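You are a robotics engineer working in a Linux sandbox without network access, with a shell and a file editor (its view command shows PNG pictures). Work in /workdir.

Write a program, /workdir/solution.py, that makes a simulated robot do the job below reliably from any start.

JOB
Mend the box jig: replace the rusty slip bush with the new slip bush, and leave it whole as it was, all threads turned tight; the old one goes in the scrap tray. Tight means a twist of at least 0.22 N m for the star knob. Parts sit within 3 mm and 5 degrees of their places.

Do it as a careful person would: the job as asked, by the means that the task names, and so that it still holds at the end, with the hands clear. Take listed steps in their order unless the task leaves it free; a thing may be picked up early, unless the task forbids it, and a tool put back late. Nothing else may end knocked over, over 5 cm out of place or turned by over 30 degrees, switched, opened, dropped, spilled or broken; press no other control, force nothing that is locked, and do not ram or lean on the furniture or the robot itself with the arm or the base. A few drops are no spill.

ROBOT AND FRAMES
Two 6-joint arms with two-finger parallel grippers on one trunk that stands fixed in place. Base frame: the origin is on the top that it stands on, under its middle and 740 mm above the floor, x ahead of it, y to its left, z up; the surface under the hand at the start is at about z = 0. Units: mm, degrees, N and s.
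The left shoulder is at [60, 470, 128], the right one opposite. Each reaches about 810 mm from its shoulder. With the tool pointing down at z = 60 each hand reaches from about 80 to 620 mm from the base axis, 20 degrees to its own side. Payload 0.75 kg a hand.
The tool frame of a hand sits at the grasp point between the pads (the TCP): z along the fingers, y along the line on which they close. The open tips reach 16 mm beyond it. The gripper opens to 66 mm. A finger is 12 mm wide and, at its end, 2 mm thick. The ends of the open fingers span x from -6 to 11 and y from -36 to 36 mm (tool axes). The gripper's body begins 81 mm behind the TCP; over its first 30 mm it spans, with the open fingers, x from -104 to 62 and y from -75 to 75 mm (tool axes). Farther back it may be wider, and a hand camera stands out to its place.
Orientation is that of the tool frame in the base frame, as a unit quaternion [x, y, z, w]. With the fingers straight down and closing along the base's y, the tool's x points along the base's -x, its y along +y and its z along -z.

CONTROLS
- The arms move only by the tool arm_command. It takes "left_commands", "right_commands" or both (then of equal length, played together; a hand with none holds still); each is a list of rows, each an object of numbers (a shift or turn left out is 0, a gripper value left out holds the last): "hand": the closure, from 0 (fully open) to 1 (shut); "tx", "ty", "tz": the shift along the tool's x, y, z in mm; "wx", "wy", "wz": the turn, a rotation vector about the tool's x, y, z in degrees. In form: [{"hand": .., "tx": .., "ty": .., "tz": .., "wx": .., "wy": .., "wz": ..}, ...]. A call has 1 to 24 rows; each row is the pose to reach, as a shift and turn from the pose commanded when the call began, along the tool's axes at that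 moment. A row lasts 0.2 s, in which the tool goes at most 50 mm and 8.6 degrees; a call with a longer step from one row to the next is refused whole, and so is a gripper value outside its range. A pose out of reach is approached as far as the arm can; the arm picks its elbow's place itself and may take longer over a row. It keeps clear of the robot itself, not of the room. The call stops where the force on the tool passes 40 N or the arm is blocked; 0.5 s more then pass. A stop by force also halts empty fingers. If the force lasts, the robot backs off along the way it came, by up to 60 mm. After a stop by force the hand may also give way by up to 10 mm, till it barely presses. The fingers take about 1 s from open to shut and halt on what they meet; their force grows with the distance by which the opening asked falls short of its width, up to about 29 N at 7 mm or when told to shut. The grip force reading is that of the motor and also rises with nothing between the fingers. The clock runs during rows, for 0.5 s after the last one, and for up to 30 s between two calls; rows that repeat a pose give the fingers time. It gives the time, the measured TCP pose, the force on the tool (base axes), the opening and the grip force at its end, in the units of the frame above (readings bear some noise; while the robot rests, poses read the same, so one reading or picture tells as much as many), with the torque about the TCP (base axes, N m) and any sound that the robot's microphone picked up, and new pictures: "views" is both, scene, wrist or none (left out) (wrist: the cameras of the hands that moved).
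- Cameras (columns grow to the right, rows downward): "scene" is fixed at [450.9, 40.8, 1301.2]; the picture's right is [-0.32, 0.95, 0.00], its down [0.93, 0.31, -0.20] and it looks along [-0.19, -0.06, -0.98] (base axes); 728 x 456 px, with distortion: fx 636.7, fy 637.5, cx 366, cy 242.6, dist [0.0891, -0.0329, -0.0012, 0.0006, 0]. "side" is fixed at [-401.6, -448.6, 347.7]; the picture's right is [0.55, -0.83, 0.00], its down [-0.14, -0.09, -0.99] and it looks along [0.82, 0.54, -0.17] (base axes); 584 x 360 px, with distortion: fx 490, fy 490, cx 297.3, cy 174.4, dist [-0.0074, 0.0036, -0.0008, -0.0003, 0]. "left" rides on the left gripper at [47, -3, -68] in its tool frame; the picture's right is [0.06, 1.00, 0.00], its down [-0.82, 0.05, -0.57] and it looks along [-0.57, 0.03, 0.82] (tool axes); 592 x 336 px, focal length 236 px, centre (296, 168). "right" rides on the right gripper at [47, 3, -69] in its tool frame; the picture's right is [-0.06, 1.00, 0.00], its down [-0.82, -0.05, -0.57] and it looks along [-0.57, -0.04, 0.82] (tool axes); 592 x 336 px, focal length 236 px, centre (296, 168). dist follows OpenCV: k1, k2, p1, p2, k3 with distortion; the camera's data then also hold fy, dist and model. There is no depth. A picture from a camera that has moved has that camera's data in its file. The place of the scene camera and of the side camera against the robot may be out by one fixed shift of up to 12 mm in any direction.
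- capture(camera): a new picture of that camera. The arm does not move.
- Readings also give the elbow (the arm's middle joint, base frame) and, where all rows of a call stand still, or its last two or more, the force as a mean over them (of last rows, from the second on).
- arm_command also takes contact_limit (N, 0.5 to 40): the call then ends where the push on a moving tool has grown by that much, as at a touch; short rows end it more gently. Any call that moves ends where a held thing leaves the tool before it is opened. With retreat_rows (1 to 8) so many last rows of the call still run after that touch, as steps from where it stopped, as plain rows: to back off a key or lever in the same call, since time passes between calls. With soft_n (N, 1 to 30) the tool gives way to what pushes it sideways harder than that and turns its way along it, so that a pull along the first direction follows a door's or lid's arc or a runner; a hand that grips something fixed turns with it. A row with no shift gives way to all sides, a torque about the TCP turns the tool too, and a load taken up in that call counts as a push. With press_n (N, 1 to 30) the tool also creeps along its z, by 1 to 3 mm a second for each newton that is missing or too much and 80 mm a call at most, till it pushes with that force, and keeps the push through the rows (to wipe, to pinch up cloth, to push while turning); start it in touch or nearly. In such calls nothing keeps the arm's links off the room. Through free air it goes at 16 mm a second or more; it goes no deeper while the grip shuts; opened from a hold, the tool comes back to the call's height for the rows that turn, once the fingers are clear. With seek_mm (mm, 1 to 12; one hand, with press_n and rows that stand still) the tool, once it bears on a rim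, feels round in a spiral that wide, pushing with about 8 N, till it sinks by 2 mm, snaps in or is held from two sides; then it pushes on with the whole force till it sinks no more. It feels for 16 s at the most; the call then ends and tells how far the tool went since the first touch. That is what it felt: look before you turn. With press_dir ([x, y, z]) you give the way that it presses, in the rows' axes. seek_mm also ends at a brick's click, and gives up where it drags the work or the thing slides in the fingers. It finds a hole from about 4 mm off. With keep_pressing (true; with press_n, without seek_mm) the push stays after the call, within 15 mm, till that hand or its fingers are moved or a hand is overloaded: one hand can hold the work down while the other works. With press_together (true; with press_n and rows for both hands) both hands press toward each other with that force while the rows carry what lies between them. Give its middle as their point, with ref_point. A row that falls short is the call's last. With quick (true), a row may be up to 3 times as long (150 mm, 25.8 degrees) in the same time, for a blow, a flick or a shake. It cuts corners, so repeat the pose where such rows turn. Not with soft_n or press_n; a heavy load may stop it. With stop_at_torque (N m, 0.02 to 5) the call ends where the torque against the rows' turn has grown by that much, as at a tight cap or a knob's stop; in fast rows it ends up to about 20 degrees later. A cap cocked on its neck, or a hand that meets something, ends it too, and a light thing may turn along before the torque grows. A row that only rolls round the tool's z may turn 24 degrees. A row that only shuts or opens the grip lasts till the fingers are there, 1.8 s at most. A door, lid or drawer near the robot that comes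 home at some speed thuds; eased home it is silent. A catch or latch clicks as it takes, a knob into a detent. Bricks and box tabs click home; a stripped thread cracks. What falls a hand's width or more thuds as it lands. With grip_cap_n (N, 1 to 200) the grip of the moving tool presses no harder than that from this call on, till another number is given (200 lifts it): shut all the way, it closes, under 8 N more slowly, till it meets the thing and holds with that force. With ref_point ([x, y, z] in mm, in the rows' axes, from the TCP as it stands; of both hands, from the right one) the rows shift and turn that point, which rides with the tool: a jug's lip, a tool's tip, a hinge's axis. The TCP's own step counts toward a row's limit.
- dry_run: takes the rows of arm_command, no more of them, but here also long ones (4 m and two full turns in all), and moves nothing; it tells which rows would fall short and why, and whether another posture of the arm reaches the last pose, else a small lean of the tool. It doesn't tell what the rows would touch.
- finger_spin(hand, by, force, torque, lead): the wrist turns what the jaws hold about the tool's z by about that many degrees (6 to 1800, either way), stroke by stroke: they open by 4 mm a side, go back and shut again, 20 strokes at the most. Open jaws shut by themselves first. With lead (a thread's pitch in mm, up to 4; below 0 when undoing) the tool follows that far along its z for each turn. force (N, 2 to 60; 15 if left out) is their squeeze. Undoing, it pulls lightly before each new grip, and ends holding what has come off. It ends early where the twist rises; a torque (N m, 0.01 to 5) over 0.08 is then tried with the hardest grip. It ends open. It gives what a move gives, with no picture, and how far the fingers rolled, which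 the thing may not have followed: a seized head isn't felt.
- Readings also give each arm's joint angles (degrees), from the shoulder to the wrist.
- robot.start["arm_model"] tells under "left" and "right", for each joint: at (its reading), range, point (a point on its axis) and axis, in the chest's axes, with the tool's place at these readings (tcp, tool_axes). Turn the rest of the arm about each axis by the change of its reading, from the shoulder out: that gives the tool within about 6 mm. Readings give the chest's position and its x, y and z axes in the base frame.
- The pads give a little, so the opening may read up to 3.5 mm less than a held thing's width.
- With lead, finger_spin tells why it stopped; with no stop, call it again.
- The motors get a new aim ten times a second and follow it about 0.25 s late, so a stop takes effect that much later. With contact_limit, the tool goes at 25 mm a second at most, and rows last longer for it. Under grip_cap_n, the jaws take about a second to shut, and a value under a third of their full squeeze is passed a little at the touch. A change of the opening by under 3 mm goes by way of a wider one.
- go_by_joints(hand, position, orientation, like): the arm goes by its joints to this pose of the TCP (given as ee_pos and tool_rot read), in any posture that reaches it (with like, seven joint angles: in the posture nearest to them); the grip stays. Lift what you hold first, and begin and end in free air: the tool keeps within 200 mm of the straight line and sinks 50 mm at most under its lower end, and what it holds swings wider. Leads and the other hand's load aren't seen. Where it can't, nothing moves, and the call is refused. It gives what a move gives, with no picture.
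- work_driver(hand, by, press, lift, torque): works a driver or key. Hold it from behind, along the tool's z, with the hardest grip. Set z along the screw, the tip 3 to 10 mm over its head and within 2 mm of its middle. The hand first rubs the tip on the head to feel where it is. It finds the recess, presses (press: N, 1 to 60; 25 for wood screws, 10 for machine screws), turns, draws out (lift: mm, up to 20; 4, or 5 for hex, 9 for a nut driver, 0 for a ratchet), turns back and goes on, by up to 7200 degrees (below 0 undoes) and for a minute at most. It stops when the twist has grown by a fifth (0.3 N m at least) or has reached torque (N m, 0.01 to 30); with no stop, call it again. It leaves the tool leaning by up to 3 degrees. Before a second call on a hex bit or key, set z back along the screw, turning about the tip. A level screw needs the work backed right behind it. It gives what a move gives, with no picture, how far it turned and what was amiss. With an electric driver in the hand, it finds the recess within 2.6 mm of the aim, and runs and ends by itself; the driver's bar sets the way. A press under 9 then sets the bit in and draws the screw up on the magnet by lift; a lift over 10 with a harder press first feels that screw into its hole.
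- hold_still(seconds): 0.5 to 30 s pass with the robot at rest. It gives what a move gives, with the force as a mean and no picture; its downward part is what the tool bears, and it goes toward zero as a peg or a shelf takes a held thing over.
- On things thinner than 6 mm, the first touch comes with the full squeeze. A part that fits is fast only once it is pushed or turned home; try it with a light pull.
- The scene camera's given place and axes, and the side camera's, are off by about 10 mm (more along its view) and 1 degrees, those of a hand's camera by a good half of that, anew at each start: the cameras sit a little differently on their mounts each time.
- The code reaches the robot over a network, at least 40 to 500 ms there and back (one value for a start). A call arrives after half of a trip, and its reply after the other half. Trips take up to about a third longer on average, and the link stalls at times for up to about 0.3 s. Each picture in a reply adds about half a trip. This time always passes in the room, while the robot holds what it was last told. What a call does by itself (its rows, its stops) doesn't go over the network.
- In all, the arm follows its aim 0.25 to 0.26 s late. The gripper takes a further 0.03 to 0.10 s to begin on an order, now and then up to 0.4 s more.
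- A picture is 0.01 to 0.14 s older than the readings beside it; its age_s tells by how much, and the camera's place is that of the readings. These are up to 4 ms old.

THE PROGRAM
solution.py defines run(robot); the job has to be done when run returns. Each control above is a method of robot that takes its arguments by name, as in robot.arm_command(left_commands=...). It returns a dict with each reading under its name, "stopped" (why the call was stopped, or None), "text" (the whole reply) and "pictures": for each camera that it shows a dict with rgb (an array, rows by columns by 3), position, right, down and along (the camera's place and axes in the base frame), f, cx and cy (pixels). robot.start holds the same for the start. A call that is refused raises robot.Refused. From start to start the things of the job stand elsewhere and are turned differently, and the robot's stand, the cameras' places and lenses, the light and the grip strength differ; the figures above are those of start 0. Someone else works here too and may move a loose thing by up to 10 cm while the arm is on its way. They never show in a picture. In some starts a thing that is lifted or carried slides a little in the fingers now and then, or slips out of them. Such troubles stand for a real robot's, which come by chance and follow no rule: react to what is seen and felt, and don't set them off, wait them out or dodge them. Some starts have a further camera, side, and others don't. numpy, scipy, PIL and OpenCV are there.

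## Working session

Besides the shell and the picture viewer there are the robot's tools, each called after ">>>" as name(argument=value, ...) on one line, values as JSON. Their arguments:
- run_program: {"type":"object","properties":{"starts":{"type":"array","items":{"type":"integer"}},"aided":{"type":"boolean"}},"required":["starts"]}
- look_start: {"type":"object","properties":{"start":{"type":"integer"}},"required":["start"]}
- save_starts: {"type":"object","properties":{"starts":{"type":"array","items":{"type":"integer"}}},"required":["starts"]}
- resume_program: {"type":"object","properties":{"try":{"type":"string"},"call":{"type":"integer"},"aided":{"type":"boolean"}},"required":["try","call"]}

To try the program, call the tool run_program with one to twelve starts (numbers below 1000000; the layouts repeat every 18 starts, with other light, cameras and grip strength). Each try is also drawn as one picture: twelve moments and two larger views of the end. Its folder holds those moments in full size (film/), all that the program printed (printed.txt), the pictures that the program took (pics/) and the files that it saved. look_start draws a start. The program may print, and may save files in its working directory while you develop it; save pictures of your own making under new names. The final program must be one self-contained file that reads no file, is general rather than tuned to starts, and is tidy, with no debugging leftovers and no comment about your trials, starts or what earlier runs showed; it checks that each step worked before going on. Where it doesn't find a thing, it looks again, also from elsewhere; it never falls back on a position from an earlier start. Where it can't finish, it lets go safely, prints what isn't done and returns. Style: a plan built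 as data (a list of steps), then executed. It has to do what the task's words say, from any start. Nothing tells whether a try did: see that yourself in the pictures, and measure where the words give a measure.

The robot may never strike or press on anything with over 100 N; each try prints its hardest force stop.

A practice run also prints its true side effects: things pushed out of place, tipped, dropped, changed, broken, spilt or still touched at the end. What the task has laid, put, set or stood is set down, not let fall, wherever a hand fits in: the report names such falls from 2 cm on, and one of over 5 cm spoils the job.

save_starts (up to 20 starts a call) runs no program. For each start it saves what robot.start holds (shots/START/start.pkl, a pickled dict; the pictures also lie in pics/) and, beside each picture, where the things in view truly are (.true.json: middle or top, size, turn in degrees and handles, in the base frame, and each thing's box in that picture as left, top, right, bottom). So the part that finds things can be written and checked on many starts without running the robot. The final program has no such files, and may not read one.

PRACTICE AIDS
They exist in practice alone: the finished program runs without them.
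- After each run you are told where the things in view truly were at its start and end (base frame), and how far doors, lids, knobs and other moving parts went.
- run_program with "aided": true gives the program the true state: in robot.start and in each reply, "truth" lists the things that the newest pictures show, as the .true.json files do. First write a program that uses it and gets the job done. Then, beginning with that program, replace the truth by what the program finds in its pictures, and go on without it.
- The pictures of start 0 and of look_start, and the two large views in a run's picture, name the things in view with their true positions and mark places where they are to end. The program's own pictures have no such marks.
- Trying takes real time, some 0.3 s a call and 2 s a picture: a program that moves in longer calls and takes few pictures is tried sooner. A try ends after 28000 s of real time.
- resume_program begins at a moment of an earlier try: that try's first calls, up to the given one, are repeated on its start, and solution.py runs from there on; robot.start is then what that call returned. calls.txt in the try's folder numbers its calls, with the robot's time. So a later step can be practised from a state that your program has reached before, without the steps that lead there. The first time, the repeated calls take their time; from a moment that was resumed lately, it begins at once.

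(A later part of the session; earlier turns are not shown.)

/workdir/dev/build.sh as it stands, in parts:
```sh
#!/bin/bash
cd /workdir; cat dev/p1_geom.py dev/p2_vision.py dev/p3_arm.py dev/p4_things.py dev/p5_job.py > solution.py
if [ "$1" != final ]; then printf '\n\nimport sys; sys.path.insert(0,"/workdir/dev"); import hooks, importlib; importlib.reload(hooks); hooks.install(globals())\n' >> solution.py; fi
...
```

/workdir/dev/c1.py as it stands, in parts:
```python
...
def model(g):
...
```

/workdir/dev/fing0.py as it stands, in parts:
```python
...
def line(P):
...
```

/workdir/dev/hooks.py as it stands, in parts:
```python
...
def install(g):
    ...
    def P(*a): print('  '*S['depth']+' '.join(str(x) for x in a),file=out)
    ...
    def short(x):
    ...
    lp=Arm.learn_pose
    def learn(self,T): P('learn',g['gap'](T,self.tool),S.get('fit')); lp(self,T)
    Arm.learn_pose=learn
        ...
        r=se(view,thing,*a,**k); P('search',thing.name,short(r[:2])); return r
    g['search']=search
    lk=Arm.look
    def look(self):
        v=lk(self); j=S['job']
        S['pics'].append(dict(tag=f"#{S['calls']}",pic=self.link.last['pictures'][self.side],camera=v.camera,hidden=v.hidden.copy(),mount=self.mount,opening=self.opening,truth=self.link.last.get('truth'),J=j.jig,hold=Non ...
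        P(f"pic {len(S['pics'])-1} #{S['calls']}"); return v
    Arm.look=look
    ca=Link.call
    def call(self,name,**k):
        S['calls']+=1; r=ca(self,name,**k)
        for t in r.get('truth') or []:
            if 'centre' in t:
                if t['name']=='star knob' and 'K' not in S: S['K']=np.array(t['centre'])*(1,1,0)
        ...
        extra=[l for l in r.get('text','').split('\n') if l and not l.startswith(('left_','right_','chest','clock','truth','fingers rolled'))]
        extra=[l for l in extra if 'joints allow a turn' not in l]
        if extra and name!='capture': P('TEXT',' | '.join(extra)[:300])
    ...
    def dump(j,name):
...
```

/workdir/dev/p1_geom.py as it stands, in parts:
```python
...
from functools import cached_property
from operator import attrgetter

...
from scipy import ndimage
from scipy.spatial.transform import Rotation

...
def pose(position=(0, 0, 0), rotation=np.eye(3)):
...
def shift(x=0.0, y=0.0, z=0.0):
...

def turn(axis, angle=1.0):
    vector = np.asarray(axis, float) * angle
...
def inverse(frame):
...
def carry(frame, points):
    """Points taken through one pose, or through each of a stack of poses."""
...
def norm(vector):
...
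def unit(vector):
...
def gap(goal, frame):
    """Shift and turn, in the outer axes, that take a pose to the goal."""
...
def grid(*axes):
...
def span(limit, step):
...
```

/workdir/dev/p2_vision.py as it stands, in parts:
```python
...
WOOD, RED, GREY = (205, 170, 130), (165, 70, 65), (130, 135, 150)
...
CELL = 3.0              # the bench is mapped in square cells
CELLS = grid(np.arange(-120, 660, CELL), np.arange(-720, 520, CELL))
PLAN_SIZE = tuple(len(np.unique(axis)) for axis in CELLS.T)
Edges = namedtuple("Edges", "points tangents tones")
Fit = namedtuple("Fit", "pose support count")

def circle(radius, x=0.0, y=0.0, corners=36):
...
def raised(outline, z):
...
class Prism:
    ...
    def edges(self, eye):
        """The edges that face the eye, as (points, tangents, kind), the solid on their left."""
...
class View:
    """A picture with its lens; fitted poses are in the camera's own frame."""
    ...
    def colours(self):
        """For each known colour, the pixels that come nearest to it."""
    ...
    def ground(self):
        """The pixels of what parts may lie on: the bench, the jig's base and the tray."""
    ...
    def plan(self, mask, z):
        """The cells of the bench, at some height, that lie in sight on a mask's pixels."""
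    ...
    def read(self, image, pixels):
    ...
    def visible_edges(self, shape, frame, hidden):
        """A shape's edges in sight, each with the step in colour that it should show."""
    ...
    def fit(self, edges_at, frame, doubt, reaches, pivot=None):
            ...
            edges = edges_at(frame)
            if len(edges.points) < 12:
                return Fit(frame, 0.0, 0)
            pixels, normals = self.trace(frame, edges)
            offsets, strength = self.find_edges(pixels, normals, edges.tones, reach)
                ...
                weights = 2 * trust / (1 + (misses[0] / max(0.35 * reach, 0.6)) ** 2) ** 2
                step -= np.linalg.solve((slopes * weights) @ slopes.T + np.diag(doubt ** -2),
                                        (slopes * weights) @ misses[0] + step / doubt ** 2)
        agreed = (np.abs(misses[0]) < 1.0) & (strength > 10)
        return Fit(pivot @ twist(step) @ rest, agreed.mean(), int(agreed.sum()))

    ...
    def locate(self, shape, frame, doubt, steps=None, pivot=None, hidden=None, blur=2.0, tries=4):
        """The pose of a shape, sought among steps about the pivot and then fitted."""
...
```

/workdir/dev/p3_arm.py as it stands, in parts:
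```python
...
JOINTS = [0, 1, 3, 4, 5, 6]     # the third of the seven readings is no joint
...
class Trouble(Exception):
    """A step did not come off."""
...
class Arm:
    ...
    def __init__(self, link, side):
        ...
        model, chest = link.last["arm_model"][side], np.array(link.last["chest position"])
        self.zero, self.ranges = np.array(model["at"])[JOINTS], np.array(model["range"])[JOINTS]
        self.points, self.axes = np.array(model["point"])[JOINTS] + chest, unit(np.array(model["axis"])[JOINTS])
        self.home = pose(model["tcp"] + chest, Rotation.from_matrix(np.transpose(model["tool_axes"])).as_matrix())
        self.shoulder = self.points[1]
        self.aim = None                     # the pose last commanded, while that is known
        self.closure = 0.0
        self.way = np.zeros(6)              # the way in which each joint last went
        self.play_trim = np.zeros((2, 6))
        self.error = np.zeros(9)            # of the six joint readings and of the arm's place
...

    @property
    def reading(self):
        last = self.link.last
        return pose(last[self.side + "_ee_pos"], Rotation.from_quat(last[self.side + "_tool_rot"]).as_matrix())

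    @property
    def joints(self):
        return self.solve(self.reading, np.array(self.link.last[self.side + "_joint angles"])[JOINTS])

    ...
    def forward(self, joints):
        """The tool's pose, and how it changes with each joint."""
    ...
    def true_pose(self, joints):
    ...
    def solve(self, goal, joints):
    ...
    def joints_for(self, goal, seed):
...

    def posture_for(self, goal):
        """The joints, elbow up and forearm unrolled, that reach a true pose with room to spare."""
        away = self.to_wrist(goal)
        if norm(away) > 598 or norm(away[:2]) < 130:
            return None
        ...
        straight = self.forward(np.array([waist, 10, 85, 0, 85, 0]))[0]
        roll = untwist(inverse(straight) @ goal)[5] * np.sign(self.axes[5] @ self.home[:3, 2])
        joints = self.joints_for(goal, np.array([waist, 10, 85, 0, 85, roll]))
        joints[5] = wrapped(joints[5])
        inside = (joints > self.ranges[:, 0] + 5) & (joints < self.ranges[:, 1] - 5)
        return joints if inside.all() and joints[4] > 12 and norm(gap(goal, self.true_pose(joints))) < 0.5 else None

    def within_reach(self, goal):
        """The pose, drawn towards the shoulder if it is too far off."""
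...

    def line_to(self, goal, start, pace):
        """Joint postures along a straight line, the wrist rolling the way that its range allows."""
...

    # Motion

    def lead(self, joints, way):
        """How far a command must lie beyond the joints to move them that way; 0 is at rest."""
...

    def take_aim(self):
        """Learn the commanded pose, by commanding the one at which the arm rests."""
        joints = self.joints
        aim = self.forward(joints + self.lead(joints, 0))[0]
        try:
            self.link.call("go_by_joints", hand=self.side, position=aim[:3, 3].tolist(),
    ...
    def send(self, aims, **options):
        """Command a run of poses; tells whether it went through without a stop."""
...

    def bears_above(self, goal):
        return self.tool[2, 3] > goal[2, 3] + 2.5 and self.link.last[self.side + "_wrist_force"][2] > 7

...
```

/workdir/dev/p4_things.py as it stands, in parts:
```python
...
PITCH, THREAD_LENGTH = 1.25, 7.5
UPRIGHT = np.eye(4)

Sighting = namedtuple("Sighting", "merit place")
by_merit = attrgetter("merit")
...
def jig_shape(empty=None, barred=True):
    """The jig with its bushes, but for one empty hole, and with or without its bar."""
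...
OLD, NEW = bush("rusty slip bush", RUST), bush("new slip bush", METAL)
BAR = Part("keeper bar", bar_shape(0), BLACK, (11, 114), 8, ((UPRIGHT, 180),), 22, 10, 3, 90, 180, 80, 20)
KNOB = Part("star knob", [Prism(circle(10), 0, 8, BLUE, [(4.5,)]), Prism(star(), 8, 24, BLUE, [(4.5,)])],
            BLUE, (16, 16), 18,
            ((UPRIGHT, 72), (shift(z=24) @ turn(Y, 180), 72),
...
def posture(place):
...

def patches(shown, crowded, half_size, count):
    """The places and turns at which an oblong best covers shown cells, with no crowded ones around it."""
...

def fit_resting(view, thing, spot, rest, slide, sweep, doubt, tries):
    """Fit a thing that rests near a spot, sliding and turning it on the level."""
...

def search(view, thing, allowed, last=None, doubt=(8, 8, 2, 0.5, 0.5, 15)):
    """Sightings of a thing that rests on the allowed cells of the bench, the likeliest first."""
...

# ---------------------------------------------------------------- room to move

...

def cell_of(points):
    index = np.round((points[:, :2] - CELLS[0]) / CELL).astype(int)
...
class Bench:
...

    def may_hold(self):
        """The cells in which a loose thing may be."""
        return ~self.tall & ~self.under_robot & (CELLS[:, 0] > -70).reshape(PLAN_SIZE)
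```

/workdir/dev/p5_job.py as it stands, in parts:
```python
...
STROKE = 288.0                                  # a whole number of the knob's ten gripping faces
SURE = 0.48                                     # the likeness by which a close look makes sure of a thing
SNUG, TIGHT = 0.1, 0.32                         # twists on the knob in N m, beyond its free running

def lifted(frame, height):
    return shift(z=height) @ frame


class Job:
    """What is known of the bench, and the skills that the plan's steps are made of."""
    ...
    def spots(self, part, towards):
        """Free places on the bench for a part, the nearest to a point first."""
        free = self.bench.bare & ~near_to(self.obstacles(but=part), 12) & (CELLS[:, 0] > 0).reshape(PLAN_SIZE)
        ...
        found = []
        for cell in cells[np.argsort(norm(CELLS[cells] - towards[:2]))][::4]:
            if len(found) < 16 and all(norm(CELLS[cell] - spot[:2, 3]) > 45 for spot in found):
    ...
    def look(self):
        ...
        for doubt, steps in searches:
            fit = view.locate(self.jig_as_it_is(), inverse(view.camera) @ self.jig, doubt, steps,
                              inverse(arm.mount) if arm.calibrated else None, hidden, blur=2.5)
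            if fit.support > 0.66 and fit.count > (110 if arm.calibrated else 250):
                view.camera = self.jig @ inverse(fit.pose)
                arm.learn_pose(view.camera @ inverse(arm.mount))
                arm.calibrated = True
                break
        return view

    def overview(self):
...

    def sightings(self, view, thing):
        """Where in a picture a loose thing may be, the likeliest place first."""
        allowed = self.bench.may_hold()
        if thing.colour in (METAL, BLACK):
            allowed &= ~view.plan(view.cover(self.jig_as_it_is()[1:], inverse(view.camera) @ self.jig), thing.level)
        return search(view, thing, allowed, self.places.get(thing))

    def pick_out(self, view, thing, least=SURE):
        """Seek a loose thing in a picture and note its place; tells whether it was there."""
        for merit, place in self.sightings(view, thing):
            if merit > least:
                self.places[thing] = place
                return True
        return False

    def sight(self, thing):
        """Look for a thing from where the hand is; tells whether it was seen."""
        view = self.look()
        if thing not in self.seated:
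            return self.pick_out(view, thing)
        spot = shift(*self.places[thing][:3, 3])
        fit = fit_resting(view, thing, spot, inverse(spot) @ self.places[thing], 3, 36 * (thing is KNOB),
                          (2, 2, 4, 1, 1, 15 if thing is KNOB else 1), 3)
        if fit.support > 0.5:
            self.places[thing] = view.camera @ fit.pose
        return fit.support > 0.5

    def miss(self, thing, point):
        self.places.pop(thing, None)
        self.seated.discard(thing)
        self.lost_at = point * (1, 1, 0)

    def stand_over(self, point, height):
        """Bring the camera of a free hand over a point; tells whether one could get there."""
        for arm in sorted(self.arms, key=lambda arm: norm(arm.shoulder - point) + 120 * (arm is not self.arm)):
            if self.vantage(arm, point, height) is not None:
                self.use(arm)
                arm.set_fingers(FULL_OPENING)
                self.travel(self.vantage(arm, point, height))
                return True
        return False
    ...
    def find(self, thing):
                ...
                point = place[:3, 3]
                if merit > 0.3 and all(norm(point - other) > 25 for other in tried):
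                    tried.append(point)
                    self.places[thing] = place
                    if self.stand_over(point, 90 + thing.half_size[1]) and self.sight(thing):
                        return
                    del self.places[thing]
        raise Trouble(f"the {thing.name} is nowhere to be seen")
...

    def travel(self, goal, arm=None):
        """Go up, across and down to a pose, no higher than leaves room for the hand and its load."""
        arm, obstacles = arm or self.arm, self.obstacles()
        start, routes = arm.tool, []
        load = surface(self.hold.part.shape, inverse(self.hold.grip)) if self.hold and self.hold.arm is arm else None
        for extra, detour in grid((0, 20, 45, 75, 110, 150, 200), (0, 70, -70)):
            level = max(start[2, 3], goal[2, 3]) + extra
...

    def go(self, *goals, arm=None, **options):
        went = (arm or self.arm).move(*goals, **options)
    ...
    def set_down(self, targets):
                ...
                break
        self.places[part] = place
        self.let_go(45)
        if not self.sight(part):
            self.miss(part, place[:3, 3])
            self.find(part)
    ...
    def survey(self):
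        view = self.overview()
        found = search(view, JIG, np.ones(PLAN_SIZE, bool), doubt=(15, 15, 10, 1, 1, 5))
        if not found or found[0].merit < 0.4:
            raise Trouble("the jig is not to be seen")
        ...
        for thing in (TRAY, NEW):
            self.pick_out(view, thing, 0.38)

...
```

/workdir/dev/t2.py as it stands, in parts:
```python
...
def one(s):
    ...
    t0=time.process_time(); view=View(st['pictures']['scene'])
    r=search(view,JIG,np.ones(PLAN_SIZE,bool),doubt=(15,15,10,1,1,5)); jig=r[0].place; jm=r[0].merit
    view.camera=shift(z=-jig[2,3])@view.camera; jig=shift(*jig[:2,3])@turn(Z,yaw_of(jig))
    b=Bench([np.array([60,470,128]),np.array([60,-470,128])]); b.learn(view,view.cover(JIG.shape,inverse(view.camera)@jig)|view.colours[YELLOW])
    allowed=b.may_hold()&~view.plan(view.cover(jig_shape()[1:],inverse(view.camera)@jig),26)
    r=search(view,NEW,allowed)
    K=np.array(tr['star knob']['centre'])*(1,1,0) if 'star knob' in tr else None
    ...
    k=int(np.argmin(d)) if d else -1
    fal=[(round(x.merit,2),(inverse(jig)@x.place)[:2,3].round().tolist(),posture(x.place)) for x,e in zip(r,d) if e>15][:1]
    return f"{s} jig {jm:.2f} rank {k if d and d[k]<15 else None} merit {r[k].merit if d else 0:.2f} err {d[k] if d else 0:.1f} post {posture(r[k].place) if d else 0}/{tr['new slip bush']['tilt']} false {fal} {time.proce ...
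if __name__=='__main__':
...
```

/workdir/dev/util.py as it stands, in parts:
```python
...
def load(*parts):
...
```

View /tmp/m.png

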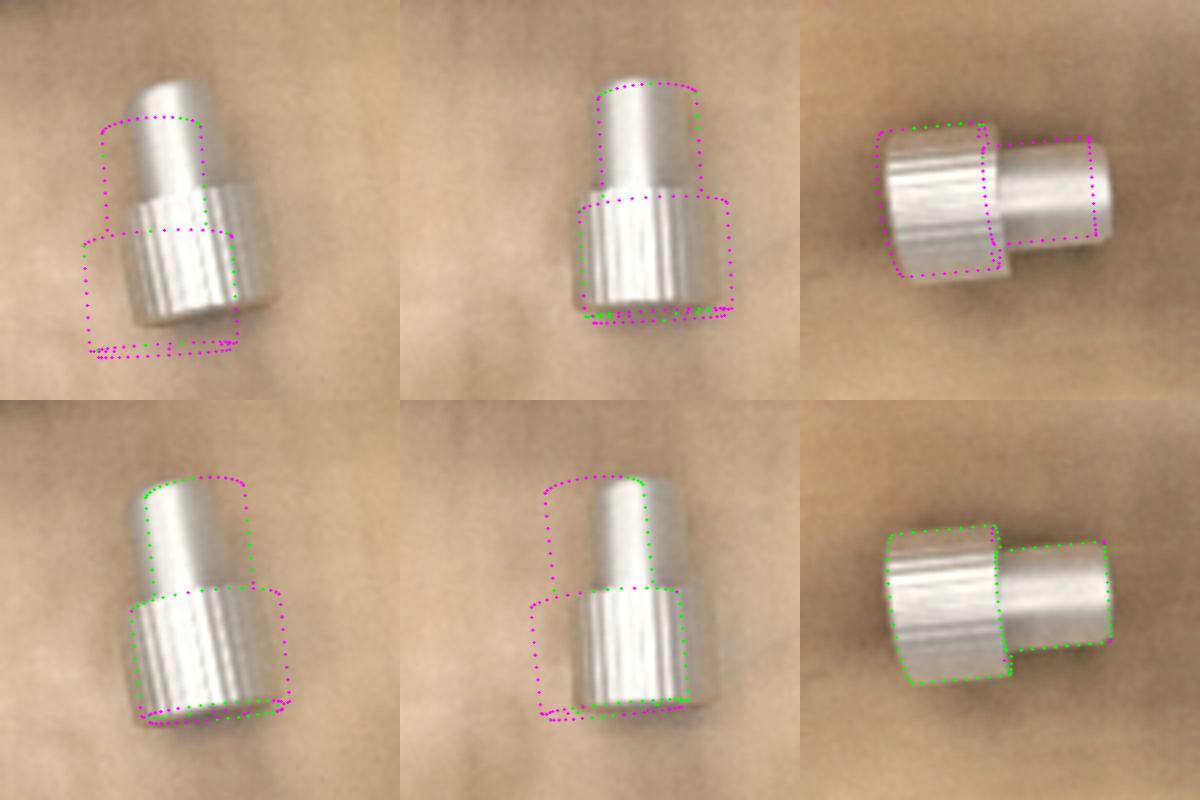

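```bash
cd /workdir && cat > dev/t4.py <<'E'
import sys; sys.path.insert(0,'/workdir/dev')
from util import *
g=load('p1_geom','p2_vision','p3_arm','p4_things'); globals().update(g)
from multiprocessing import Pool
def feats(view,thing,fit):
    cover, clear = view.cover(thing.shape, fit.pose), view.hidden == 0
    inside = (cv2.erode(cover, np.ones((5, 5), np.uint8)) > 0) & clear
    width = 2 * int(5 * view.focal[0] / max(fit.pose[2, 3], 50)) + 1
    around = (cv2.dilate(cover, np.ones((width, width), np.uint8)) > cover) & clear
    if inside.sum()<20 or around.sum()<20: return None
    own=view.colours[thing.colour]
    full=view.visible_edges(thing.shape,fit.pose,np.zeros_like(view.hidden))
    return [fit.support,fit.count,own[inside].mean(),view.colours[WOOD][inside].mean(),own[around].mean(),view.ground[around].mean(),norm(fit.pose[:3,3])]
def one(d):
    log=pickle.load(open(d+'/log.pkl','rb')); out=[]; done=[]
    st=pickle.load(open(sorted(glob.glob(d+'/state_1*'))[0],'rb')); b=Bench([np.array([60,470,128]),np.array([60,-470,128])]); b.__dict__.update(st['bench'])
    K=st['K']
    for i,L in enumerate(log):
        if L['mount'] is None or L['camera'][2,3]>300: continue
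        key=(L['camera'],L['hold'] and L['hold'][0])
        if any(norm(gap(key[0],k[0])[:3])<25 and norm(gap(key[0],k[0])[3:])<25 for k in done): continue
        done.append(key)
        v=View(L['pic']); v.camera=L['camera']; v.hidden=L['hidden']; J=L['J']
        tr={t['name']:t for t in L['truth'] or [] if 'centre' in t}
        for thing in (NEW,):
            if thing.name in L['seated'] or (L['hold'] and L['hold'][0] in (NEW.name,)): continue
            allowed=b.may_hold()&~v.plan(v.cover(jig_shape()[1:],inverse(v.camera)@J),26)
            r=search(v,thing,allowed)
            for m,pl in r:
                fit=v.locate(thing.shape,inverse(v.camera)@pl,(.01,)*6)
                f=feats(v,thing,fit)
                if f is None: continue
                e=norm(carry(inverse(J)@pl,(0,0,18))-(np.array(tr[thing.name]['centre'])-K)) if thing.name in tr else 999
                out.append((d,i,e,posture(pl),m,f,(inverse(J)@pl)[:3,3]))
    return out
if __name__=='__main__':
    cv2.setNumThreads(1)
    ds=sorted(glob.glob('/workdir/runs/01[34]_*'))
    with Pool(2) as p: R=sum(p.map(one,ds,1),[])
    pickle.dump(R,open('/tmp/t4.pkl','wb'))
E
time python dev/t4.py; python - <<'E'
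import pickle,numpy as np
np.set_printoptions(precision=2,suppress=True,linewidth=200)
R=pickle.load(open('/tmp/t4.pkl','rb'))
print(len(R))
print('TRUE'); 
for r in sorted([r for r in R if r[2]<22],key=lambda r:r[4])[:45]: print(r[0][-11:],r[1],round(r[2],1),r[3],round(r[4],2),np.array(r[5]))
print(len([r for r in R if r[2]<22]),'FALSE')
for r in sorted([r for r in R if r[2]>=22],key=lambda r:-r[4])[:25]: print(r[0][-11:],r[1],round(r[2]),r[3],round(r[4],2),np.array(r[5]),r[6].round())
E
```

```text
660
TRUE
/013_start4 12 3.6 0 0.14 [  0.51  40.     0.2    0.8    0.     0.99 186.51]
/014_start3 5 19.5 0 0.24 [  0.46  55.     0.57   0.36   0.4    0.58 391.7 ]
/013_start2 2 1.5 0 0.28 [  0.48  58.     0.67   0.26   0.39   0.58 388.9 ]
/014_start3 2 1.1 1 0.28 [  0.54  52.     0.52   0.42   0.36   0.64 427.18]
/014_start2 1 15.2 0 0.33 [  0.52  60.     0.8    0.16   0.35   0.64 421.57]
/014_start8 10 1.3 0 0.33 [  0.48  54.     0.33   0.05   0.01   0.44 284.85]
/014_start2 2 5.2 0 0.33 [  0.6   73.     0.78   0.15   0.43   0.53 384.09]
/014_start3 50 10.5 2 0.35 [ 0.54 64.    0.63  0.37  0.1   0.9  93.38]
/013_start4 8 3.1 0 0.36 [  0.8   95.     0.26   0.72   0.     1.   341.16]
/013_start2 1 15.7 0 0.36 [  0.54  61.     0.81   0.14   0.36   0.64 421.71]
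/014_start3 5 21.3 1 0.36 [  0.69  65.     0.38   0.53   0.27   0.73 437.66]
/013_start2 29 1.5 0 0.36 [  0.57  65.     0.77   0.16   0.33   0.67 322.62]
014_start12 18 1.5 0 0.37 [  0.53  57.     0.42   0.51   0.     1.   269.1 ]
/014_start2 55 1.2 0 0.38 [  0.63  64.     0.61   0.32   0.28   0.72 306.71]
/014_start2 41 4.7 0 0.38 [  0.75  83.     0.5    0.43   0.35   0.59 319.82]
/013_start1 2 19.2 1 0.38 [  0.68  34.     0.45   0.49   0.21   0.78 402.86]
/014_start2 42 7.5 0 0.4 [  0.64  72.     0.79   0.14   0.33   0.67 327.97]
/014_start2 37 2.5 0 0.42 [  0.6   48.     0.79   0.09   0.24   0.72 271.23]
/014_start3 25 7.7 2 0.43 [  0.61  76.     0.65   0.35   0.09   0.91 130.98]
/014_start2 36 2.8 0 0.43 [  0.7   73.     0.69   0.17   0.3    0.59 179.85]
/014_start2 38 2.1 0 0.45 [  0.65  65.     0.73   0.14   0.23   0.73 174.89]
/014_start6 1 11.2 0 0.46 [  0.88  91.     0.52   0.39   0.35   0.64 335.42]
014_start12 3 0.7 0 0.46 [  0.56  65.     0.53   0.37   0.     1.   216.91]
014_start17 25 2.1 0 0.48 [  0.61  62.     0.6    0.23   0.     0.71 182.55]
014_start17 17 1.1 0 0.49 [  0.71  73.     0.42   0.46   0.     0.91 260.62]
/014_start2 46 2.7 0 0.49 [  0.74  75.     0.64   0.26   0.23   0.71 195.63]
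/014_start9 10 1.5 0 0.5 [  0.77  46.     0.34   0.46   0.     0.8  291.93]
/014_start3 57 3.9 1 0.5 [  0.85 105.     0.28   0.59   0.     0.97 122.23]
014_start17 3 0.5 0 0.51 [  0.65  75.     0.51   0.28   0.     0.9  203.6 ]
014_start17 13 1.3 0 0.52 [  0.68  71.     0.45   0.29   0.     0.84 224.61]
/014_start8 13 3.9 0 0.53 [  0.7   69.     0.55   0.37   0.     0.95 295.37]
014_start17 2 1.0 0 0.55 [  0.69  72.     0.49   0.26   0.     0.86 231.44]
/013_start1 27 2.6 0 0.56 [  0.69  69.     0.68   0.15   0.1    0.82 177.74]
014_start12 2 1.3 0 0.57 [  0.7   53.     0.62   0.24   0.     1.   227.79]
014_start14 1 18.3 1 0.58 [  0.62  21.     0.68   0.16   0.02   0.98 336.22]
014_start12 14 1.4 0 0.59 [  0.75  82.     0.48   0.41   0.     1.   235.77]
014_start12 26 2.1 0 0.59 [  0.64  61.     0.65   0.21   0.     0.97 187.4 ]
/014_start8 15 2.3 0 0.61 [  0.75  75.     0.59   0.29   0.     0.91 207.67]
014_start17 26 2.2 0 0.61 [  0.78  87.     0.58   0.27   0.     0.78 143.35]
014_start12 19 0.9 0 0.62 [  0.81  91.     0.53   0.38   0.     1.   223.32]
/013_start1 28 4.1 0 0.62 [  0.81  89.     0.65   0.19   0.13   0.79 137.98]
014_start17 18 3.6 0 0.62 [  0.79  88.     0.52   0.35   0.     0.98 216.56]
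/014_start8 17 0.4 0 0.62 [  0.71  63.     0.62   0.27   0.     0.96 287.85]
/013_start4 29 2.4 0 0.65 [  0.71  80.     0.64   0.24   0.     1.   140.15]
/013_start4 28 5.0 0 0.69 [  0.77  81.     0.64   0.23   0.     1.   179.22]
49 FALSE
/013_start2 10 414 1 0.67 [  0.83  34.     0.6    0.26   0.04   0.87 366.35] [-258.   57.   12.]
014_start12 18 150 1 0.6 [  0.75  46.     0.34   0.29   0.04   0.96 212.75] [-43.   0.  13.]
/014_start2 10 415 1 0.57 [  0.7   21.     0.65   0.22   0.03   0.89 363.25] [-256.   58.   12.]
/014_start3 2 268 1 0.57 [  0.69  18.     0.76   0.24   0.06   0.94 273.92] [136. -80.  12.]
/014_start9 4 231 1 0.5 [  0.63  46.     0.77   0.08   0.19   0.8  215.85] [98. 18. 12.]
/013_start2 1 326 1 0.5 [  0.66  40.     0.28   0.34   0.01   0.99 289.67] [-76.  31.  11.]
/014_start8 1 32 0 0.49 [  0.63  65.     0.57   0.31   0.     0.98 328.6 ] [ -49. -142.    1.]
/014_start2 1 326 1 0.49 [  0.67  41.     0.27   0.34   0.02   0.98 289.98] [-77.  31.  11.]
/014_start2 26 325 1 0.48 [  0.71  20.     0.24   0.24   0.02   0.98 344.79] [-78.  32.  12.]
/014_start8 10 75 1 0.48 [  0.68  23.     0.65   0.18   0.16   0.75 318.06] [ -32. -196.   12.]
/013_start1 28 293 1 0.44 [  0.7   16.     0.97   0.02   0.04   0.39 333.66] [ 206. -320.   12.]
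/014_start3 57 459 1 0.43 [  0.63  26.     0.47   0.5    0.22   0.69 556.63] [ 98. 126.  11.]
/013_start2 19 319 1 0.43 [  0.71  45.     0.23   0.39   0.01   0.99 281.61] [-85.  24.  11.]
/014_start3 57 419 1 0.41 [  0.78  32.     0.42   0.55   0.28   0.7  515.2 ] [58. 91. 13.]
/014_start8 24 295 1 0.41 [  0.73  32.     0.89   0.11   0.42   0.58 395.76] [ 201. -172.   12.]
/014_start8 10 82 1 0.4 [  0.45  33.     0.75   0.11   0.06   0.86 341.52] [ -63. -218.   12.]
/014_start2 19 318 2 0.38 [  0.48  60.     0.27   0.21   0.02   0.98 255.15] [-55.  24.  36.]
/013_start4 29 62 1 0.38 [  0.6   12.     0.98   0.02   0.38   0.6  165.4 ] [ -48. -182.   12.]
/013_start2 30 331 0 0.37 [  0.5   22.     0.26   0.05   0.01   0.77 469.34] [239. -68.   0.]
/014_start8 13 140 1 0.37 [  0.51  64.     0.24   0.3    0.     1.   355.18] [-41.   1.  12.]
/014_start8 4 178 1 0.37 [  0.49  23.     0.49   0.51   0.     1.   301.84] [ 111. -170.   12.]
/014_start8 2 104 1 0.36 [  0.74  25.     0.98   0.     0.4    0.24 318.11] [  -4. -210.   12.]
/014_start2 46 338 2 0.36 [  0.43  29.     0.88   0.11   0.31   0.6  435.02] [ 330. -320.   36.]
/014_start3 57 386 1 0.35 [  0.74  26.     0.33   0.65   0.28   0.71 481.34] [53. 57. 14.]
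014_start17 26 105 1 0.35 [  0.54  33.     0.95   0.05   0.34   0.66 150.12] [160.  61.  12.]
real	3m9.724s
user	5m33.835s
sys	0m0.792s
```

```bash
cd /workdir && python - <<'E'
import re
def edit(p,pairs):
    s=open(p).read()
    for a,b in pairs:
        assert s.count(a)==1,(p,a,s.count(a))
        s=s.replace(a,b)
    open(p,'w').write(s)
def between(p,a,b,new):
    s=open(p).read(); i=s.index(a); j=s.index(b,i); open(p,'w').write(s[:i]+new+s[j:])

edit('dev/p1_geom.py',[('from scipy.spatial','from scipy.sparse.csgraph import dijkstra\nfrom scipy.spatial'),
('def turn(axis','''def lifted(frame, height):
    return shift(z=height) @ frame


def turn(axis''')])
edit('dev/p2_vision.py',[('Fit = namedtuple("Fit", "pose support count")','Fit = namedtuple("Fit", "pose support count firmness", defaults=(0.0, 0, None))'),
('''            if len(edges.points) < 12:
                return Fit(frame, 0.0, 0)
            pixels''','''            if len(edges.points) < 12:
                return Fit(frame)
            pixels'''),
('''            return Fit(frame, 0.0, 0)
        scores''','''            return Fit(frame)
        scores'''),
('''                step -= np.linalg.solve((slopes * weights) @ slopes.T + np.diag(doubt ** -2),
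                                        (slopes * weights) @ misses[0] + step / doubt ** 2)
''','''                firmness = (slopes * weights) @ slopes.T + np.diag(doubt ** -2)
                step -= np.linalg.solve(firmness, (slopes * weights) @ misses[0] + step / doubt ** 2)
'''),
('agreed.mean(), int(agreed.sum()))','agreed.mean(), int(agreed.sum()), firmness)')])

edit('dev/p3_arm.py',[('''        self.zero, self.ranges = np.array(model["at"])[JOINTS], np.array(model["range"])[JOINTS]
        self.points, self.axes = np.array(model["point"])[JOINTS] + chest, unit(np.array(model["axis"])[JOINTS])
        self.home = pose(model["tcp"] + chest, Rotation.from_matrix(np.transpose(model["tool_axes"])).as_matrix())
''','''        self.home = pose(model["tcp"] + chest, Rotation.from_matrix(np.transpose(model["tool_axes"])).as_matrix())
        self.signs = np.r_[np.ones(5), np.sign(self.home[:3, 2] @ model["axis"][-1])]   # the roll counts clockwise
        self.zero, self.ranges = np.array(model["at"])[JOINTS] * self.signs, np.array(model["range"])[JOINTS]
        self.points = np.array(model["point"])[JOINTS] + chest
        self.axes = unit(np.array(model["axis"])[JOINTS]) * self.signs[:, None]
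'''),
('''np.array(self.link.last[self.side + "_joint angles"])[JOINTS])''','''np.array(self.link.last[self.side + "_joint angles"])[JOINTS] * self.signs)'''),
(''' * np.sign(self.axes[5] @ self.home[:3, 2])
''','''
'''),
('''    @property
    def tool(self):''','''    @property
    def upthrust(self):
        return self.link.last[self.side + "_wrist_force"][2]

    @property
    def tool(self):'''),
('''self.link.last[self.side + "_wrist_force"][2] > 7''','''self.upthrust > 7 or self.upthrust > 15'''),
('''        aim = self.forward(joints + self.lead(joints, 0))[0]
        try:''','''        aim = self.slack_aim()
        try:'''),
('''        joints = self.joints
        aim = self.slack_aim()
''','''        aim = self.slack_aim()
'''),
('''    def take_aim(self):''','''    def slack_aim(self):
        """The command under which the arm rests where it is, and presses on nothing."""
        joints = self.joints
        return self.forward(joints + self.lead(joints, 0))[0]

    def take_aim(self):'''),
('''    def bears_above(self''','''    def relax(self):
        if self.aim is None:
            self.take_aim()
        self.way = np.zeros(6)
        self.send([self.slack_aim()] * 2)

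    def bears_above(self'''),
])
between('dev/p3_arm.py','    def line_to(self','    # Motion','''    def line(self, start, end, pace):
        """Poses on the straight line between two postures, each with a posture close to it."""
        first, last = self.true_pose(start)[:3, 3], self.true_pose(end)[:3, 3]
        count = int(max(norm(last - first) / pace, np.abs(end - start).max() / 7.5)) + 1
        for share in np.arange(1, count + 1) / count:
            blend = start + share * (end - start)
            yield pose(first + share * (last - first), self.true_pose(blend)[:3, :3]), blend

    def path_through(self, goals, pace):
        """Joint postures along straight lines, the wrist rolling the way that its range allows."""
        path = [self.joints]
        for goal in goals:
            end = self.posture_for(goal, spare=1)
            if end is None:
                raise Trouble(f"a place is out of the {self.side} hand's reach")
            path += [self.joints_for(*step) for step in self.line(path[-1], end, pace)]
        return path

    def learn_pose(self, true_tool, spread):
        """Update the errors of the readings from a tool pose that a picture shows, with its spread in tool axes."""
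        self.error_spread += np.diag(np.array([0.1] * 6 + [0.7] * 3) ** 2)
        slopes = np.c_[self.forward(self.joints + self.error[:6])[1], np.eye(6)[:, :3]]
        axes = np.kron(np.eye(2), true_tool[:3, :3])
        noise = axes @ spread @ axes.T + np.diag(np.array([0.12] * 3 + [0.1] * 3) ** 2)
        gain = self.error_spread @ slopes.T @ np.linalg.inv(slopes @ self.error_spread @ slopes.T + noise)
        self.error += gain @ gap(true_tool, self.tool)
        self.error_spread -= gain @ slopes @ self.error_spread

''')
edit('dev/p3_arm.py',[('def posture_for(self, goal):','def posture_for(self, goal, spare=5):'),
('''        if norm(away) > 598 or norm(away[:2]) < 130:''','''        if norm(away) > 603 - spare or norm(away[:2]) < 105 + 5 * spare:'''),
('''(joints > self.ranges[:, 0] + 5) & (joints < self.ranges[:, 1] - 5)''','''(joints > self.ranges[:, 0] + spare) & (joints < self.ranges[:, 1] - spare)'''),
('joints[4] > 12 and','joints[4] > 10 and')])

between('dev/p4_things.py','def patches(','def fit_resting','''def patches(shown, crowded, allowed, half_size):
    """The allowed places and turns at which an oblong best covers shown cells, with no crowded ones around it."""
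    reach = span(norm(np.array(half_size)) + 16, CELL)
    offsets = grid(reach, reach)
    yaws = np.arange(-90, 90, 5.0) if half_size[0] != half_size[1] else np.zeros(1)

    def share(cells, stamp):
        weights = (stamp / stamp.sum()).reshape(len(reach), -1)
        return cv2.filter2D(cells.astype(np.float32), -1, weights, borderType=cv2.BORDER_CONSTANT).ravel()

    scores = []
    for yaw in yaws:
        beyond = (np.abs(offsets @ turn(Z, yaw)[:2, :2]) - half_size).max(1)
        scores.append(share(shown, beyond <= 0) * (1 - share(crowded, (beyond > 5) & (beyond <= 16))) ** 2)
    best, turns = np.max(scores, 0) * allowed.ravel(), yaws[np.argmax(scores, 0)]
    least = max(0.1, 0.25 * best.max())
    for _ in range(6 if len(yaws) == 1 else 3):
        cell = best.argmax()
        if best[cell] > least:
            yield shift(*CELLS[cell]) @ turn(Z, turns[cell])
        best[norm(CELLS - CELLS[cell]) < 2.5 * half_size[0]] = 0


def coloured_spots(view, thing, floors, ignored=False):
    """Spots at which a thing's colour shows, on a map of the heights at which it may rest."""
    own = view.colours[thing.colour]
    for floor in np.unique(floors[np.isfinite(floors)]):
        shown, counted, foreign = (view.plan(mask, floor + thing.level) for mask in (own, own > ignored, ~view.ground))
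        narrow, allowed = ~wide_parts(shown, thing.half_size[0] + 10), floors == floor
        if (counted & narrow & allowed).any():
            crowded = np.maximum(shown, 0.5 * foreign) * narrow
            for spot in patches(counted & narrow, crowded, allowed, thing.half_size):
                yield lifted(spot, floor)


def likeness(view, thing, fit):
    """From 0 to 1, how well a fit explains the edges and the colours that a picture shows."""
    if fit.count < 12:
        return 0.0
    cover, clear = view.cover(thing.shape, fit.pose), view.hidden == 0
    inside = (cv2.erode(cover, np.ones((5, 5), np.uint8)) > 0) & clear
    width = 2 * int(5 * view.focal[0] / max(fit.pose[2, 3], 50)) + 1
    around = (cv2.dilate(cover, np.ones((width, width), np.uint8)) > cover) & clear
    if inside.sum() < 20 or around.sum() < 20:
        return 0.0
    own = view.colours[thing.colour]
    ground = view.ground & ~own
    filled = min(1.0, own[inside].mean() / 0.3) * np.sqrt(1 - ground[inside].mean())
    return fit.support * min(1.0, fit.count / 65) * filled * (0.7 + 0.3 * ground[around].mean())


''')
between('dev/p4_things.py','def search(','# ---------------------------------------------------------------- room','''def best_sighting(view, thing, fits):
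    return max((Sighting(likeness(view, thing, fit), view.camera @ fit.pose) for fit in fits), key=by_merit)


def track(view, thing, last):
    """The sighting of a thing that is still about where it was."""
    spot = shift(*last[:3, 3])
    return best_sighting(view, thing, [fit_resting(view, thing, spot, inverse(spot) @ last, 6, 0, RESTING, 2)])


def search(view, thing, spots, doubt=RESTING):
    """Sightings of a thing that rests near some spots, one way or another; the likeliest first."""
    found, oblong = [], thing.half_size[0] != thing.half_size[1]
    for spot in spots:
        fits = []
        for rest, period in thing.rests:
            yaws = np.arange(0, period, 45) if period == 360 else [0]
            sweep = 6 if oblong else period / len(yaws) / 2
            fits += [fit_resting(view, thing, spot @ turn(Z, yaw), rest, max(12, 0.35 * thing.half_size[0]),
                                 sweep, doubt, 3 if len(yaws) == 1 else 1) for yaw in yaws]
        found.append(best_sighting(view, thing, fits))
    return sorted(found, key=by_merit, reverse=True)


''')
edit('dev/p4_things.py',[('UPRIGHT = np.eye(4)\n','UPRIGHT = np.eye(4)\nRESTING = (8, 8, 2, 0.5, 0.5, 15)           # the doubt about a thing that rests on the level\n'),
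('((UPRIGHT, 180),), 22, 10, 3, 90, 180, 80, 20)','((UPRIGHT, 180),), 22, 11, 3, 90, 180, 80, 20)'),
('def cell_of(points):','''def route(arm, goal, obstacles, load):
    """The stops on a short way to a pose that leaves room for the hand and its load."""
    def rooms(tools):
        return np.array([room_on_way(tool, obstacles, arm.opening, load) for tool in tools])

    stops, postures, above = [arm.tool, goal], [arm.joints, arm.posture_for(goal, spare=1)], []
    if postures[1] is None:
        raise Trouble(f"a place is out of the {arm.side} hand's reach")
    for end, aside, rise in product((0, 1), np.r_[[(0, 0)], circle(80, corners=8)], (0, 20, 45, 80, 130, 190)):
        stop = arm.within_reach(shift(*aside, rise) @ stops[end])
        joints = arm.posture_for(stop, spare=2)
        if joints is not None and rooms([stop])[0] > 8:
            if norm(gap(stop, stops[end])[:2]) < 0.3 * rise:
                above.append((end, len(stops)))
            stops.append(stop)
            postures.append(joints)

    # Legs are checked only once they lie on the best way; straight up from either end is always free.
    points, rolls = np.array(stops)[:, :3, 3], np.array(postures)[:, 5]
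    costs = 1.3 * (norm(points[:, None] - points) + 0.3 * np.abs(rolls[:, None] - rolls) + 25)
    checked = np.zeros(costs.shape, bool)
    for a, b in above:
        checked[a, b] = checked[b, a] = True
    for _ in range(300):
        lengths, before = dijkstra(costs, indices=1, return_predecessors=True)
        if not np.isfinite(lengths[0]):
            break
        way = [0]
        while way[-1] != 1:
            way.append(before[way[-1]])
        legs = [leg for leg in zip(way, way[1:]) if not checked[leg]]
        if not legs:
            return [stops[number] for number in way[1:]]
        for a, b in legs:
            room = rooms(tool for tool, _ in arm.line(postures[a], postures[b], 15))
            squeeze = (np.maximum(18 - room, 0) ** 2).sum() if room.min() > 2 else np.inf
            costs[a, b] = costs[b, a] = costs[a, b] / 1.3 + squeeze
            checked[a, b] = checked[b, a] = True
    raise Trouble(f"there is no clear way for the {arm.side} hand")


def footprint(frame, half_x, half_y):
    """The cells of the bench under an oblong."""
    return (np.abs(carry(inverse(frame), raised(CELLS, 0))[:, :2]) < (half_x, half_y)).all(1).reshape(PLAN_SIZE)


def cell_of(points):'''),
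('''    def may_hold(self):
        """The cells in which a loose thing may be."""
        return ~self.tall & ~self.under_robot & (CELLS[:, 0] > -70).reshape(PLAN_SIZE)''',
'''    def floors(self):
        """The bench's height in the cells in which a loose thing may be."""
        return np.where(self.tall | self.under_robot | (CELLS[:, 0] < -70).reshape(PLAN_SIZE), np.nan, 0.0)''')])
edit('dev/p1_geom.py',[('from operator','from itertools import product\nfrom operator')])

p='dev/p5_job.py'
edit(p,[('''def lifted(frame, height):
    return shift(z=height) @ frame


''',''),
('''SURE = 0.48                                     # the likeness by which a close look makes sure of a thing''',
 '''LIKELY, SURE = 0.3, 0.47                        # likenesses: worth a close look, and beyond doubt'''),
('''        for cell in cells[np.argsort(norm(CELLS[cells] - towards[:2]))][::4]:''',
 '''        remoteness = norm(CELLS[cells] - towards[:2]) + 2 * np.maximum(170 - norm(CELLS[cells]), 0)
        for cell in cells[np.argsort(remoteness)][::4]:'''),
('''"""Free places on the bench for a part, the nearest to a point first."""''','''"""Free places on the bench for a part: first those near a point, and well away from the robot's post."""'''),
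('''            fit = view.locate(self.jig_as_it_is(), inverse(view.camera) @ self.jig, doubt, steps,
                              inverse(arm.mount) if arm.calibrated else None, hidden, blur=2.5)
            if fit.support > 0.66 and fit.count > (110 if arm.calibrated else 250):
                view.camera = self.jig @ inverse(fit.pose)
                arm.learn_pose(view.camera @ inverse(arm.mount))
                arm.calibrated = True
                break
''','''            fit = view.locate(self.jig_as_it_is(), inverse(view.camera) @ self.jig, doubt, steps,
                              inverse(arm.mount) if arm.calibrated else None, hidden, blur=2.5)
            if fit.support > 0.66 and fit.count > (110 if arm.calibrated else 250):
                spread = 12 * np.linalg.inv(fit.firmness) if arm.calibrated else np.zeros((6, 6))
                for _ in range(1 if arm.calibrated else 2):
                    arm.learn_pose(self.jig @ inverse(arm.mount @ fit.pose), spread)
                view.camera, arm.calibrated = arm.tool @ arm.mount, True
                break
'''),
('''        found = search(view, JIG, np.ones(PLAN_SIZE, bool), doubt=(15, 15, 10, 1, 1, 5))
        if not found or found[0].merit < 0.4:''','''        found = search(view, JIG, coloured_spots(view, JIG, np.zeros(PLAN_SIZE)), (15, 15, 10, 1, 1, 5))
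        if not found or found[0].merit < LIKELY:'''),
('''            self.pick_out(view, thing, 0.38)''','''            self.note(thing, self.sightings(view, thing), SURE)'''),
('''                break
        self.places[part] = place
        self.let_go(45)''','''                break
        self.places[part] = place
        self.arm.relax()
        self.let_go(45)'''),
])
between(p,'    def sightings(self','    def miss(self','''    def sightings(self, view, thing):
        """Where in a picture a loose thing may be, on the bench or fallen on something; the likeliest place first."""
        floors = self.bench.floors()
        if thing is TRAY:
            return search(view, thing, coloured_spots(view, thing, floors))
        if TRAY in self.places:
            floors[footprint(self.places[TRAY], *TRAY.half_size)] = 4
        floors[footprint(self.jig, 60, 130)] = 10
        floors[footprint(self.jig, 30, 118)] = 62
        if BAR in self.seated or thing is BAR:
            floors[footprint(self.jig, 14, 114)] = 90
        if thing is not NEW:
            return search(view, thing, coloured_spots(view, thing, floors))

        # Steel looks like the jig's plate, so there it is told by its edges alone.
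        steel = view.cover(self.jig_as_it_is()[1:], inverse(view.camera) @ self.jig)
        spots = list(coloured_spots(view, thing, np.where(floors < 62, floors, np.nan), steel))
        if self.lost_at is not None and norm(self.lost_at - self.jig[:3, 3]) < 150 and BAR not in self.seated:
            spots += [self.jig @ shift(x, self.hole + y, 62) for x in (-14, 14) for y in (-20, 0, 20)]
        return search(view, thing, spots)

    def note(self, thing, sightings, least):
        """Note the place of the best sighting, if it is good enough; tells whether it is."""
        merit, place = max(sightings, key=by_merit, default=Sighting(0, None))
        if merit > least:
            self.places[thing] = place
        return merit > least

    def sight(self, thing, least=LIKELY):
        """Look for a thing from where the hand is; tells whether it was seen."""
        view, last = self.look(), self.places[thing]
        if thing not in self.seated:
            still = track(view, thing, last)
            if still.merit > SURE:
                return self.note(thing, [still], SURE)
            return (self.note(thing, self.sightings(view, thing), max(SURE, still.merit + 0.15))
                    or self.note(thing, [still], least))
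        spot = shift(*last[:3, 3])
        fit = fit_resting(view, thing, spot, inverse(spot) @ last, 3, 36 * (thing is KNOB),
                          (2, 2, 4, 1, 1, 15 if thing is KNOB else 1), 3)
        return self.note(thing, [Sighting(fit.support, view.camera @ fit.pose)], 0.5)

''')
edit(p,[('if merit > 0.3 and all','if merit > LIKELY and all'),('and self.sight(thing):\n                        return\n                    del','and self.sight(thing, SURE):\n                        return\n                    del')])
between(p,'    def travel(self','    def go(self','''    def travel(self, goal, arm=None):
        arm = arm or self.arm
        load = surface(self.hold.part.shape, inverse(self.hold.grip)) if self.hold and self.hold.arm is arm else None
        self.go(*route(arm, goal, self.obstacles(), load), arm=arm, pace=35 if load is None else 25)

''')
s=open('dev/hooks.py').read()
s=s.replace("def learn(self,T): P('learn',g['gap'](T,self.tool),S.get('fit')); lp(self,T)","def learn(self,T,sp): P('learn',g['gap'](T,self.tool),S.get('fit'),'sd',np.sqrt(np.diag(sp))); lp(self,T,sp)")
s=s.replace("    g['search']=search\n","""    g['search']=search
    tk=g['track']
    def track(view,thing,last):
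        r=tk(view,thing,last); P('track',thing.name,short(r)); return r
    g['track']=track
    ro=g['route']
    def route(*a):
        t=time.process_time(); r=ro(*a); t=time.process_time()-t
        if t>2: P(f'SLOW route {t:.1f}')
        return r
    g['route']=route
""")
s=s.replace("if 'joints allow a turn' not in l]","if 'joints allow a turn' not in l and 'stops so far' not in l]")
open('dev/hooks.py','w').write(s)
s=open('dev/t2.py').read()
s=s.replace("search(view,JIG,np.ones(PLAN_SIZE,bool),doubt=(15,15,10,1,1,5))","search(view,JIG,coloured_spots(view,JIG,np.zeros(PLAN_SIZE)),(15,15,10,1,1,5))")
s=s.replace("""    allowed=b.may_hold()&~view.plan(view.cover(jig_shape()[1:],inverse(view.camera)@jig),26)
    r=search(view,NEW,allowed)""","""    r=search(view,NEW,coloured_spots(view,NEW,b.floors(),view.cover(jig_shape()[1:],inverse(view.camera)@jig)))
    tm=search(view,TRAY,coloured_spots(view,TRAY,b.floors()))[0].merit""").replace("jig {jm:.2f}","jig {jm:.2f} tray {tm:.2f}").replace("round(x.merit,2)","round(float(x.merit),2)")
open('dev/t2.py','w').write(s)
E
dev/build.sh dev && python dev/t2.py
```

```text
built
0 jig 0.66 tray 0.47 rank 0 merit 0.81 err 0.4 post 0/0 false [(0.39, [-61.0, -276.0], 1)] 5.4s
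1 jig 0.80 tray 0.93 rank 0 merit 0.64 err 0.7 post 0/0 false [(0.35, [100.0, -293.0], 1)] 5.8s
2 jig 0.82 tray 0.94 rank 0 merit 0.58 err 0.6 post 0/0 false [(0.34, [416.0, -256.0], 1)] 5.5s
3 jig 0.92 tray 0.88 rank 0 merit 0.55 err 5.6 post 1/90 false [(0.38, [149.0, -114.0], 1)] 5.7s
4 jig 0.77 tray 0.81 rank 0 merit 0.79 err 1.3 post 0/0 false [(0.35, [335.0, -25.0], 1)] 5.5s
5 jig 0.74 tray 0.67 rank 0 merit 0.66 err 1.5 post 0/0 false [(0.23, [387.0, -259.0], 1)] 5.5s
6 jig 0.73 tray 0.76 rank None merit 0.34 err 249.7 post 2/0 false [(0.48, [342.0, 55.0], 1)] 5.4s
7 jig 0.80 tray 0.95 rank 0 merit 0.68 err 0.8 post 0/0 false [(0.36, [102.0, -139.0], 1)] 5.7s
8 jig 0.86 tray 0.63 rank 0 merit 0.76 err 0.5 post 0/0 false [(0.32, [-36.0, -211.0], 1)] 5.3s
9 jig 0.88 tray 0.94 rank 0 merit 0.64 err 0.7 post 0/0 false [(0.31, [452.0, -16.0], 1)] 5.6s
10 jig 0.79 tray 0.89 rank 0 merit 0.73 err 1.3 post 0/0 false [(0.5, [153.0, -237.0], 1)] 5.6s
11 jig 0.80 tray 0.80 rank 0 merit 0.68 err 0.3 post 0/0 false [(0.44, [343.0, -188.0], 1)] 5.5s
12 jig 0.86 tray 0.93 rank 0 merit 0.69 err 0.6 post 0/0 false [(0.49, [168.0, -227.0], 1)] 5.6s
13 jig 0.85 tray 0.93 rank 0 merit 0.55 err 0.8 post 0/0 false [(0.37, [197.0, -217.0], 1)] 5.5s
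14 jig 0.90 tray 0.85 rank 0 merit 0.44 err 0.6 post 0/0 false [(0.4, [314.0, 320.0], 1)] 5.6s
15 jig 0.89 tray 0.84 rank 0 merit 0.57 err 1.5 post 0/0 false [(0.33, [462.0, 171.0], 1)] 5.6s
16 jig 0.80 tray 0.83 rank 0 merit 0.59 err 0.9 post 0/0 false [(0.41, [164.0, -185.0], 1)] 5.5s
17 jig 0.81 tray 0.85 rank None merit 0.43 err 308.5 post 0/0 false [(0.43, [333.0, -156.0], 0)] 5.8s
18 jig 0.80 tray 0.79 rank 0 merit 0.79 err 0.4 post 0/0 false [(0.36, [313.0, -147.0], 2)] 5.4s
19 jig 0.80 tray 0.87 rank 0 merit 0.55 err 0.8 post 0/0 false [(0.32, [350.0, -196.0], 1)] 5.5s
20 jig 0.82 tray 0.79 rank 0 merit 0.69 err 1.8 post 0/0 false [(0.48, [206.0, -301.0], 1)] 5.2s
21 jig 0.88 tray 0.94 rank 1 merit 0.43 err 2.8 post 1/90 false [(0.49, [313.0, 189.0], 1)] 5.7s
22 jig 0.84 tray 0.76 rank 0 merit 0.76 err 2.4 post 0/0 false [(0.36, [306.0, -135.0], 1)] 5.5s
23 jig 0.79 tray 0.91 rank None merit 0.08 err 544.9 post 1/0 false [(0.24, [377.0, 393.0], 1)] 5.7s
24 jig 0.92 tray 0.89 rank 0 merit 0.62 err 0.4 post 0/0 false [(0.45, [169.0, -222.0], 1)] 5.7s
25 jig 0.88 tray 0.89 rank 0 merit 0.54 err 0.4 post 0/0 false [(0.43, [365.0, 36.0], 1)] 5.5s
26 jig 0.81 tray 0.75 rank 0 merit 0.55 err 0.3 post 0/0 false [(0.39, [126.0, -176.0], 1)] 5.7s
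27 jig 0.79 tray 0.18 rank 0 merit 0.69 err 1.7 post 0/0 false [(0.33, [208.0, -344.0], 1)] 5.6s
28 jig 0.80 tray 0.73 rank 0 merit 0.72 err 0.9 post 0/0 false [(0.5, [251.0, -284.0], 1)] 5.6s
29 jig 0.87 tray 0.92 rank 0 merit 0.60 err 0.3 post 0/0 false [(0.41, [360.0, -244.0], 1)] 5.7s
30 jig 0.72 tray 0.14 rank 0 merit 0.62 err 0.6 post 0/0 false [(0.48, [254.0, -204.0], 1)] 5.3s
31 jig 0.91 tray 0.86 rank 0 merit 0.52 err 1.3 post 0/0 false [(0.36, [160.0, -198.0], 1)] 5.5s
32 jig 0.65 tray 0.64 rank 0 merit 0.65 err 0.4 post 0/0 false [(0.42, [174.0, 183.0], 2)] 5.3s
33 jig 0.89 tray 0.72 rank 0 merit 0.57 err 0.3 post 0/0 false [(0.4, [162.0, -230.0], 2)] 5.6s
34 jig 0.86 tray 0.91 rank 0 merit 0.61 err 1.7 post 0/0 false [(0.42, [166.0, -180.0], 1)] 5.9s
35 jig 0.79 tray 0.85 rank 0 merit 0.88 err 1.0 post 0/0 false [(0.53, [276.0, -359.0], 1)] 5.8s
39 jig 0.83 tray 0.68 rank 1 merit 0.47 err 13.0 post 1/90 false [(0.55, [121.0, 18.0], 1)] 5.5s
57 jig 0.87 tray 0.85 rank 1 merit 0.44 err 2.8 post 1/90 false [(0.52, [151.0, -114.0], 1)] 5.7s
```

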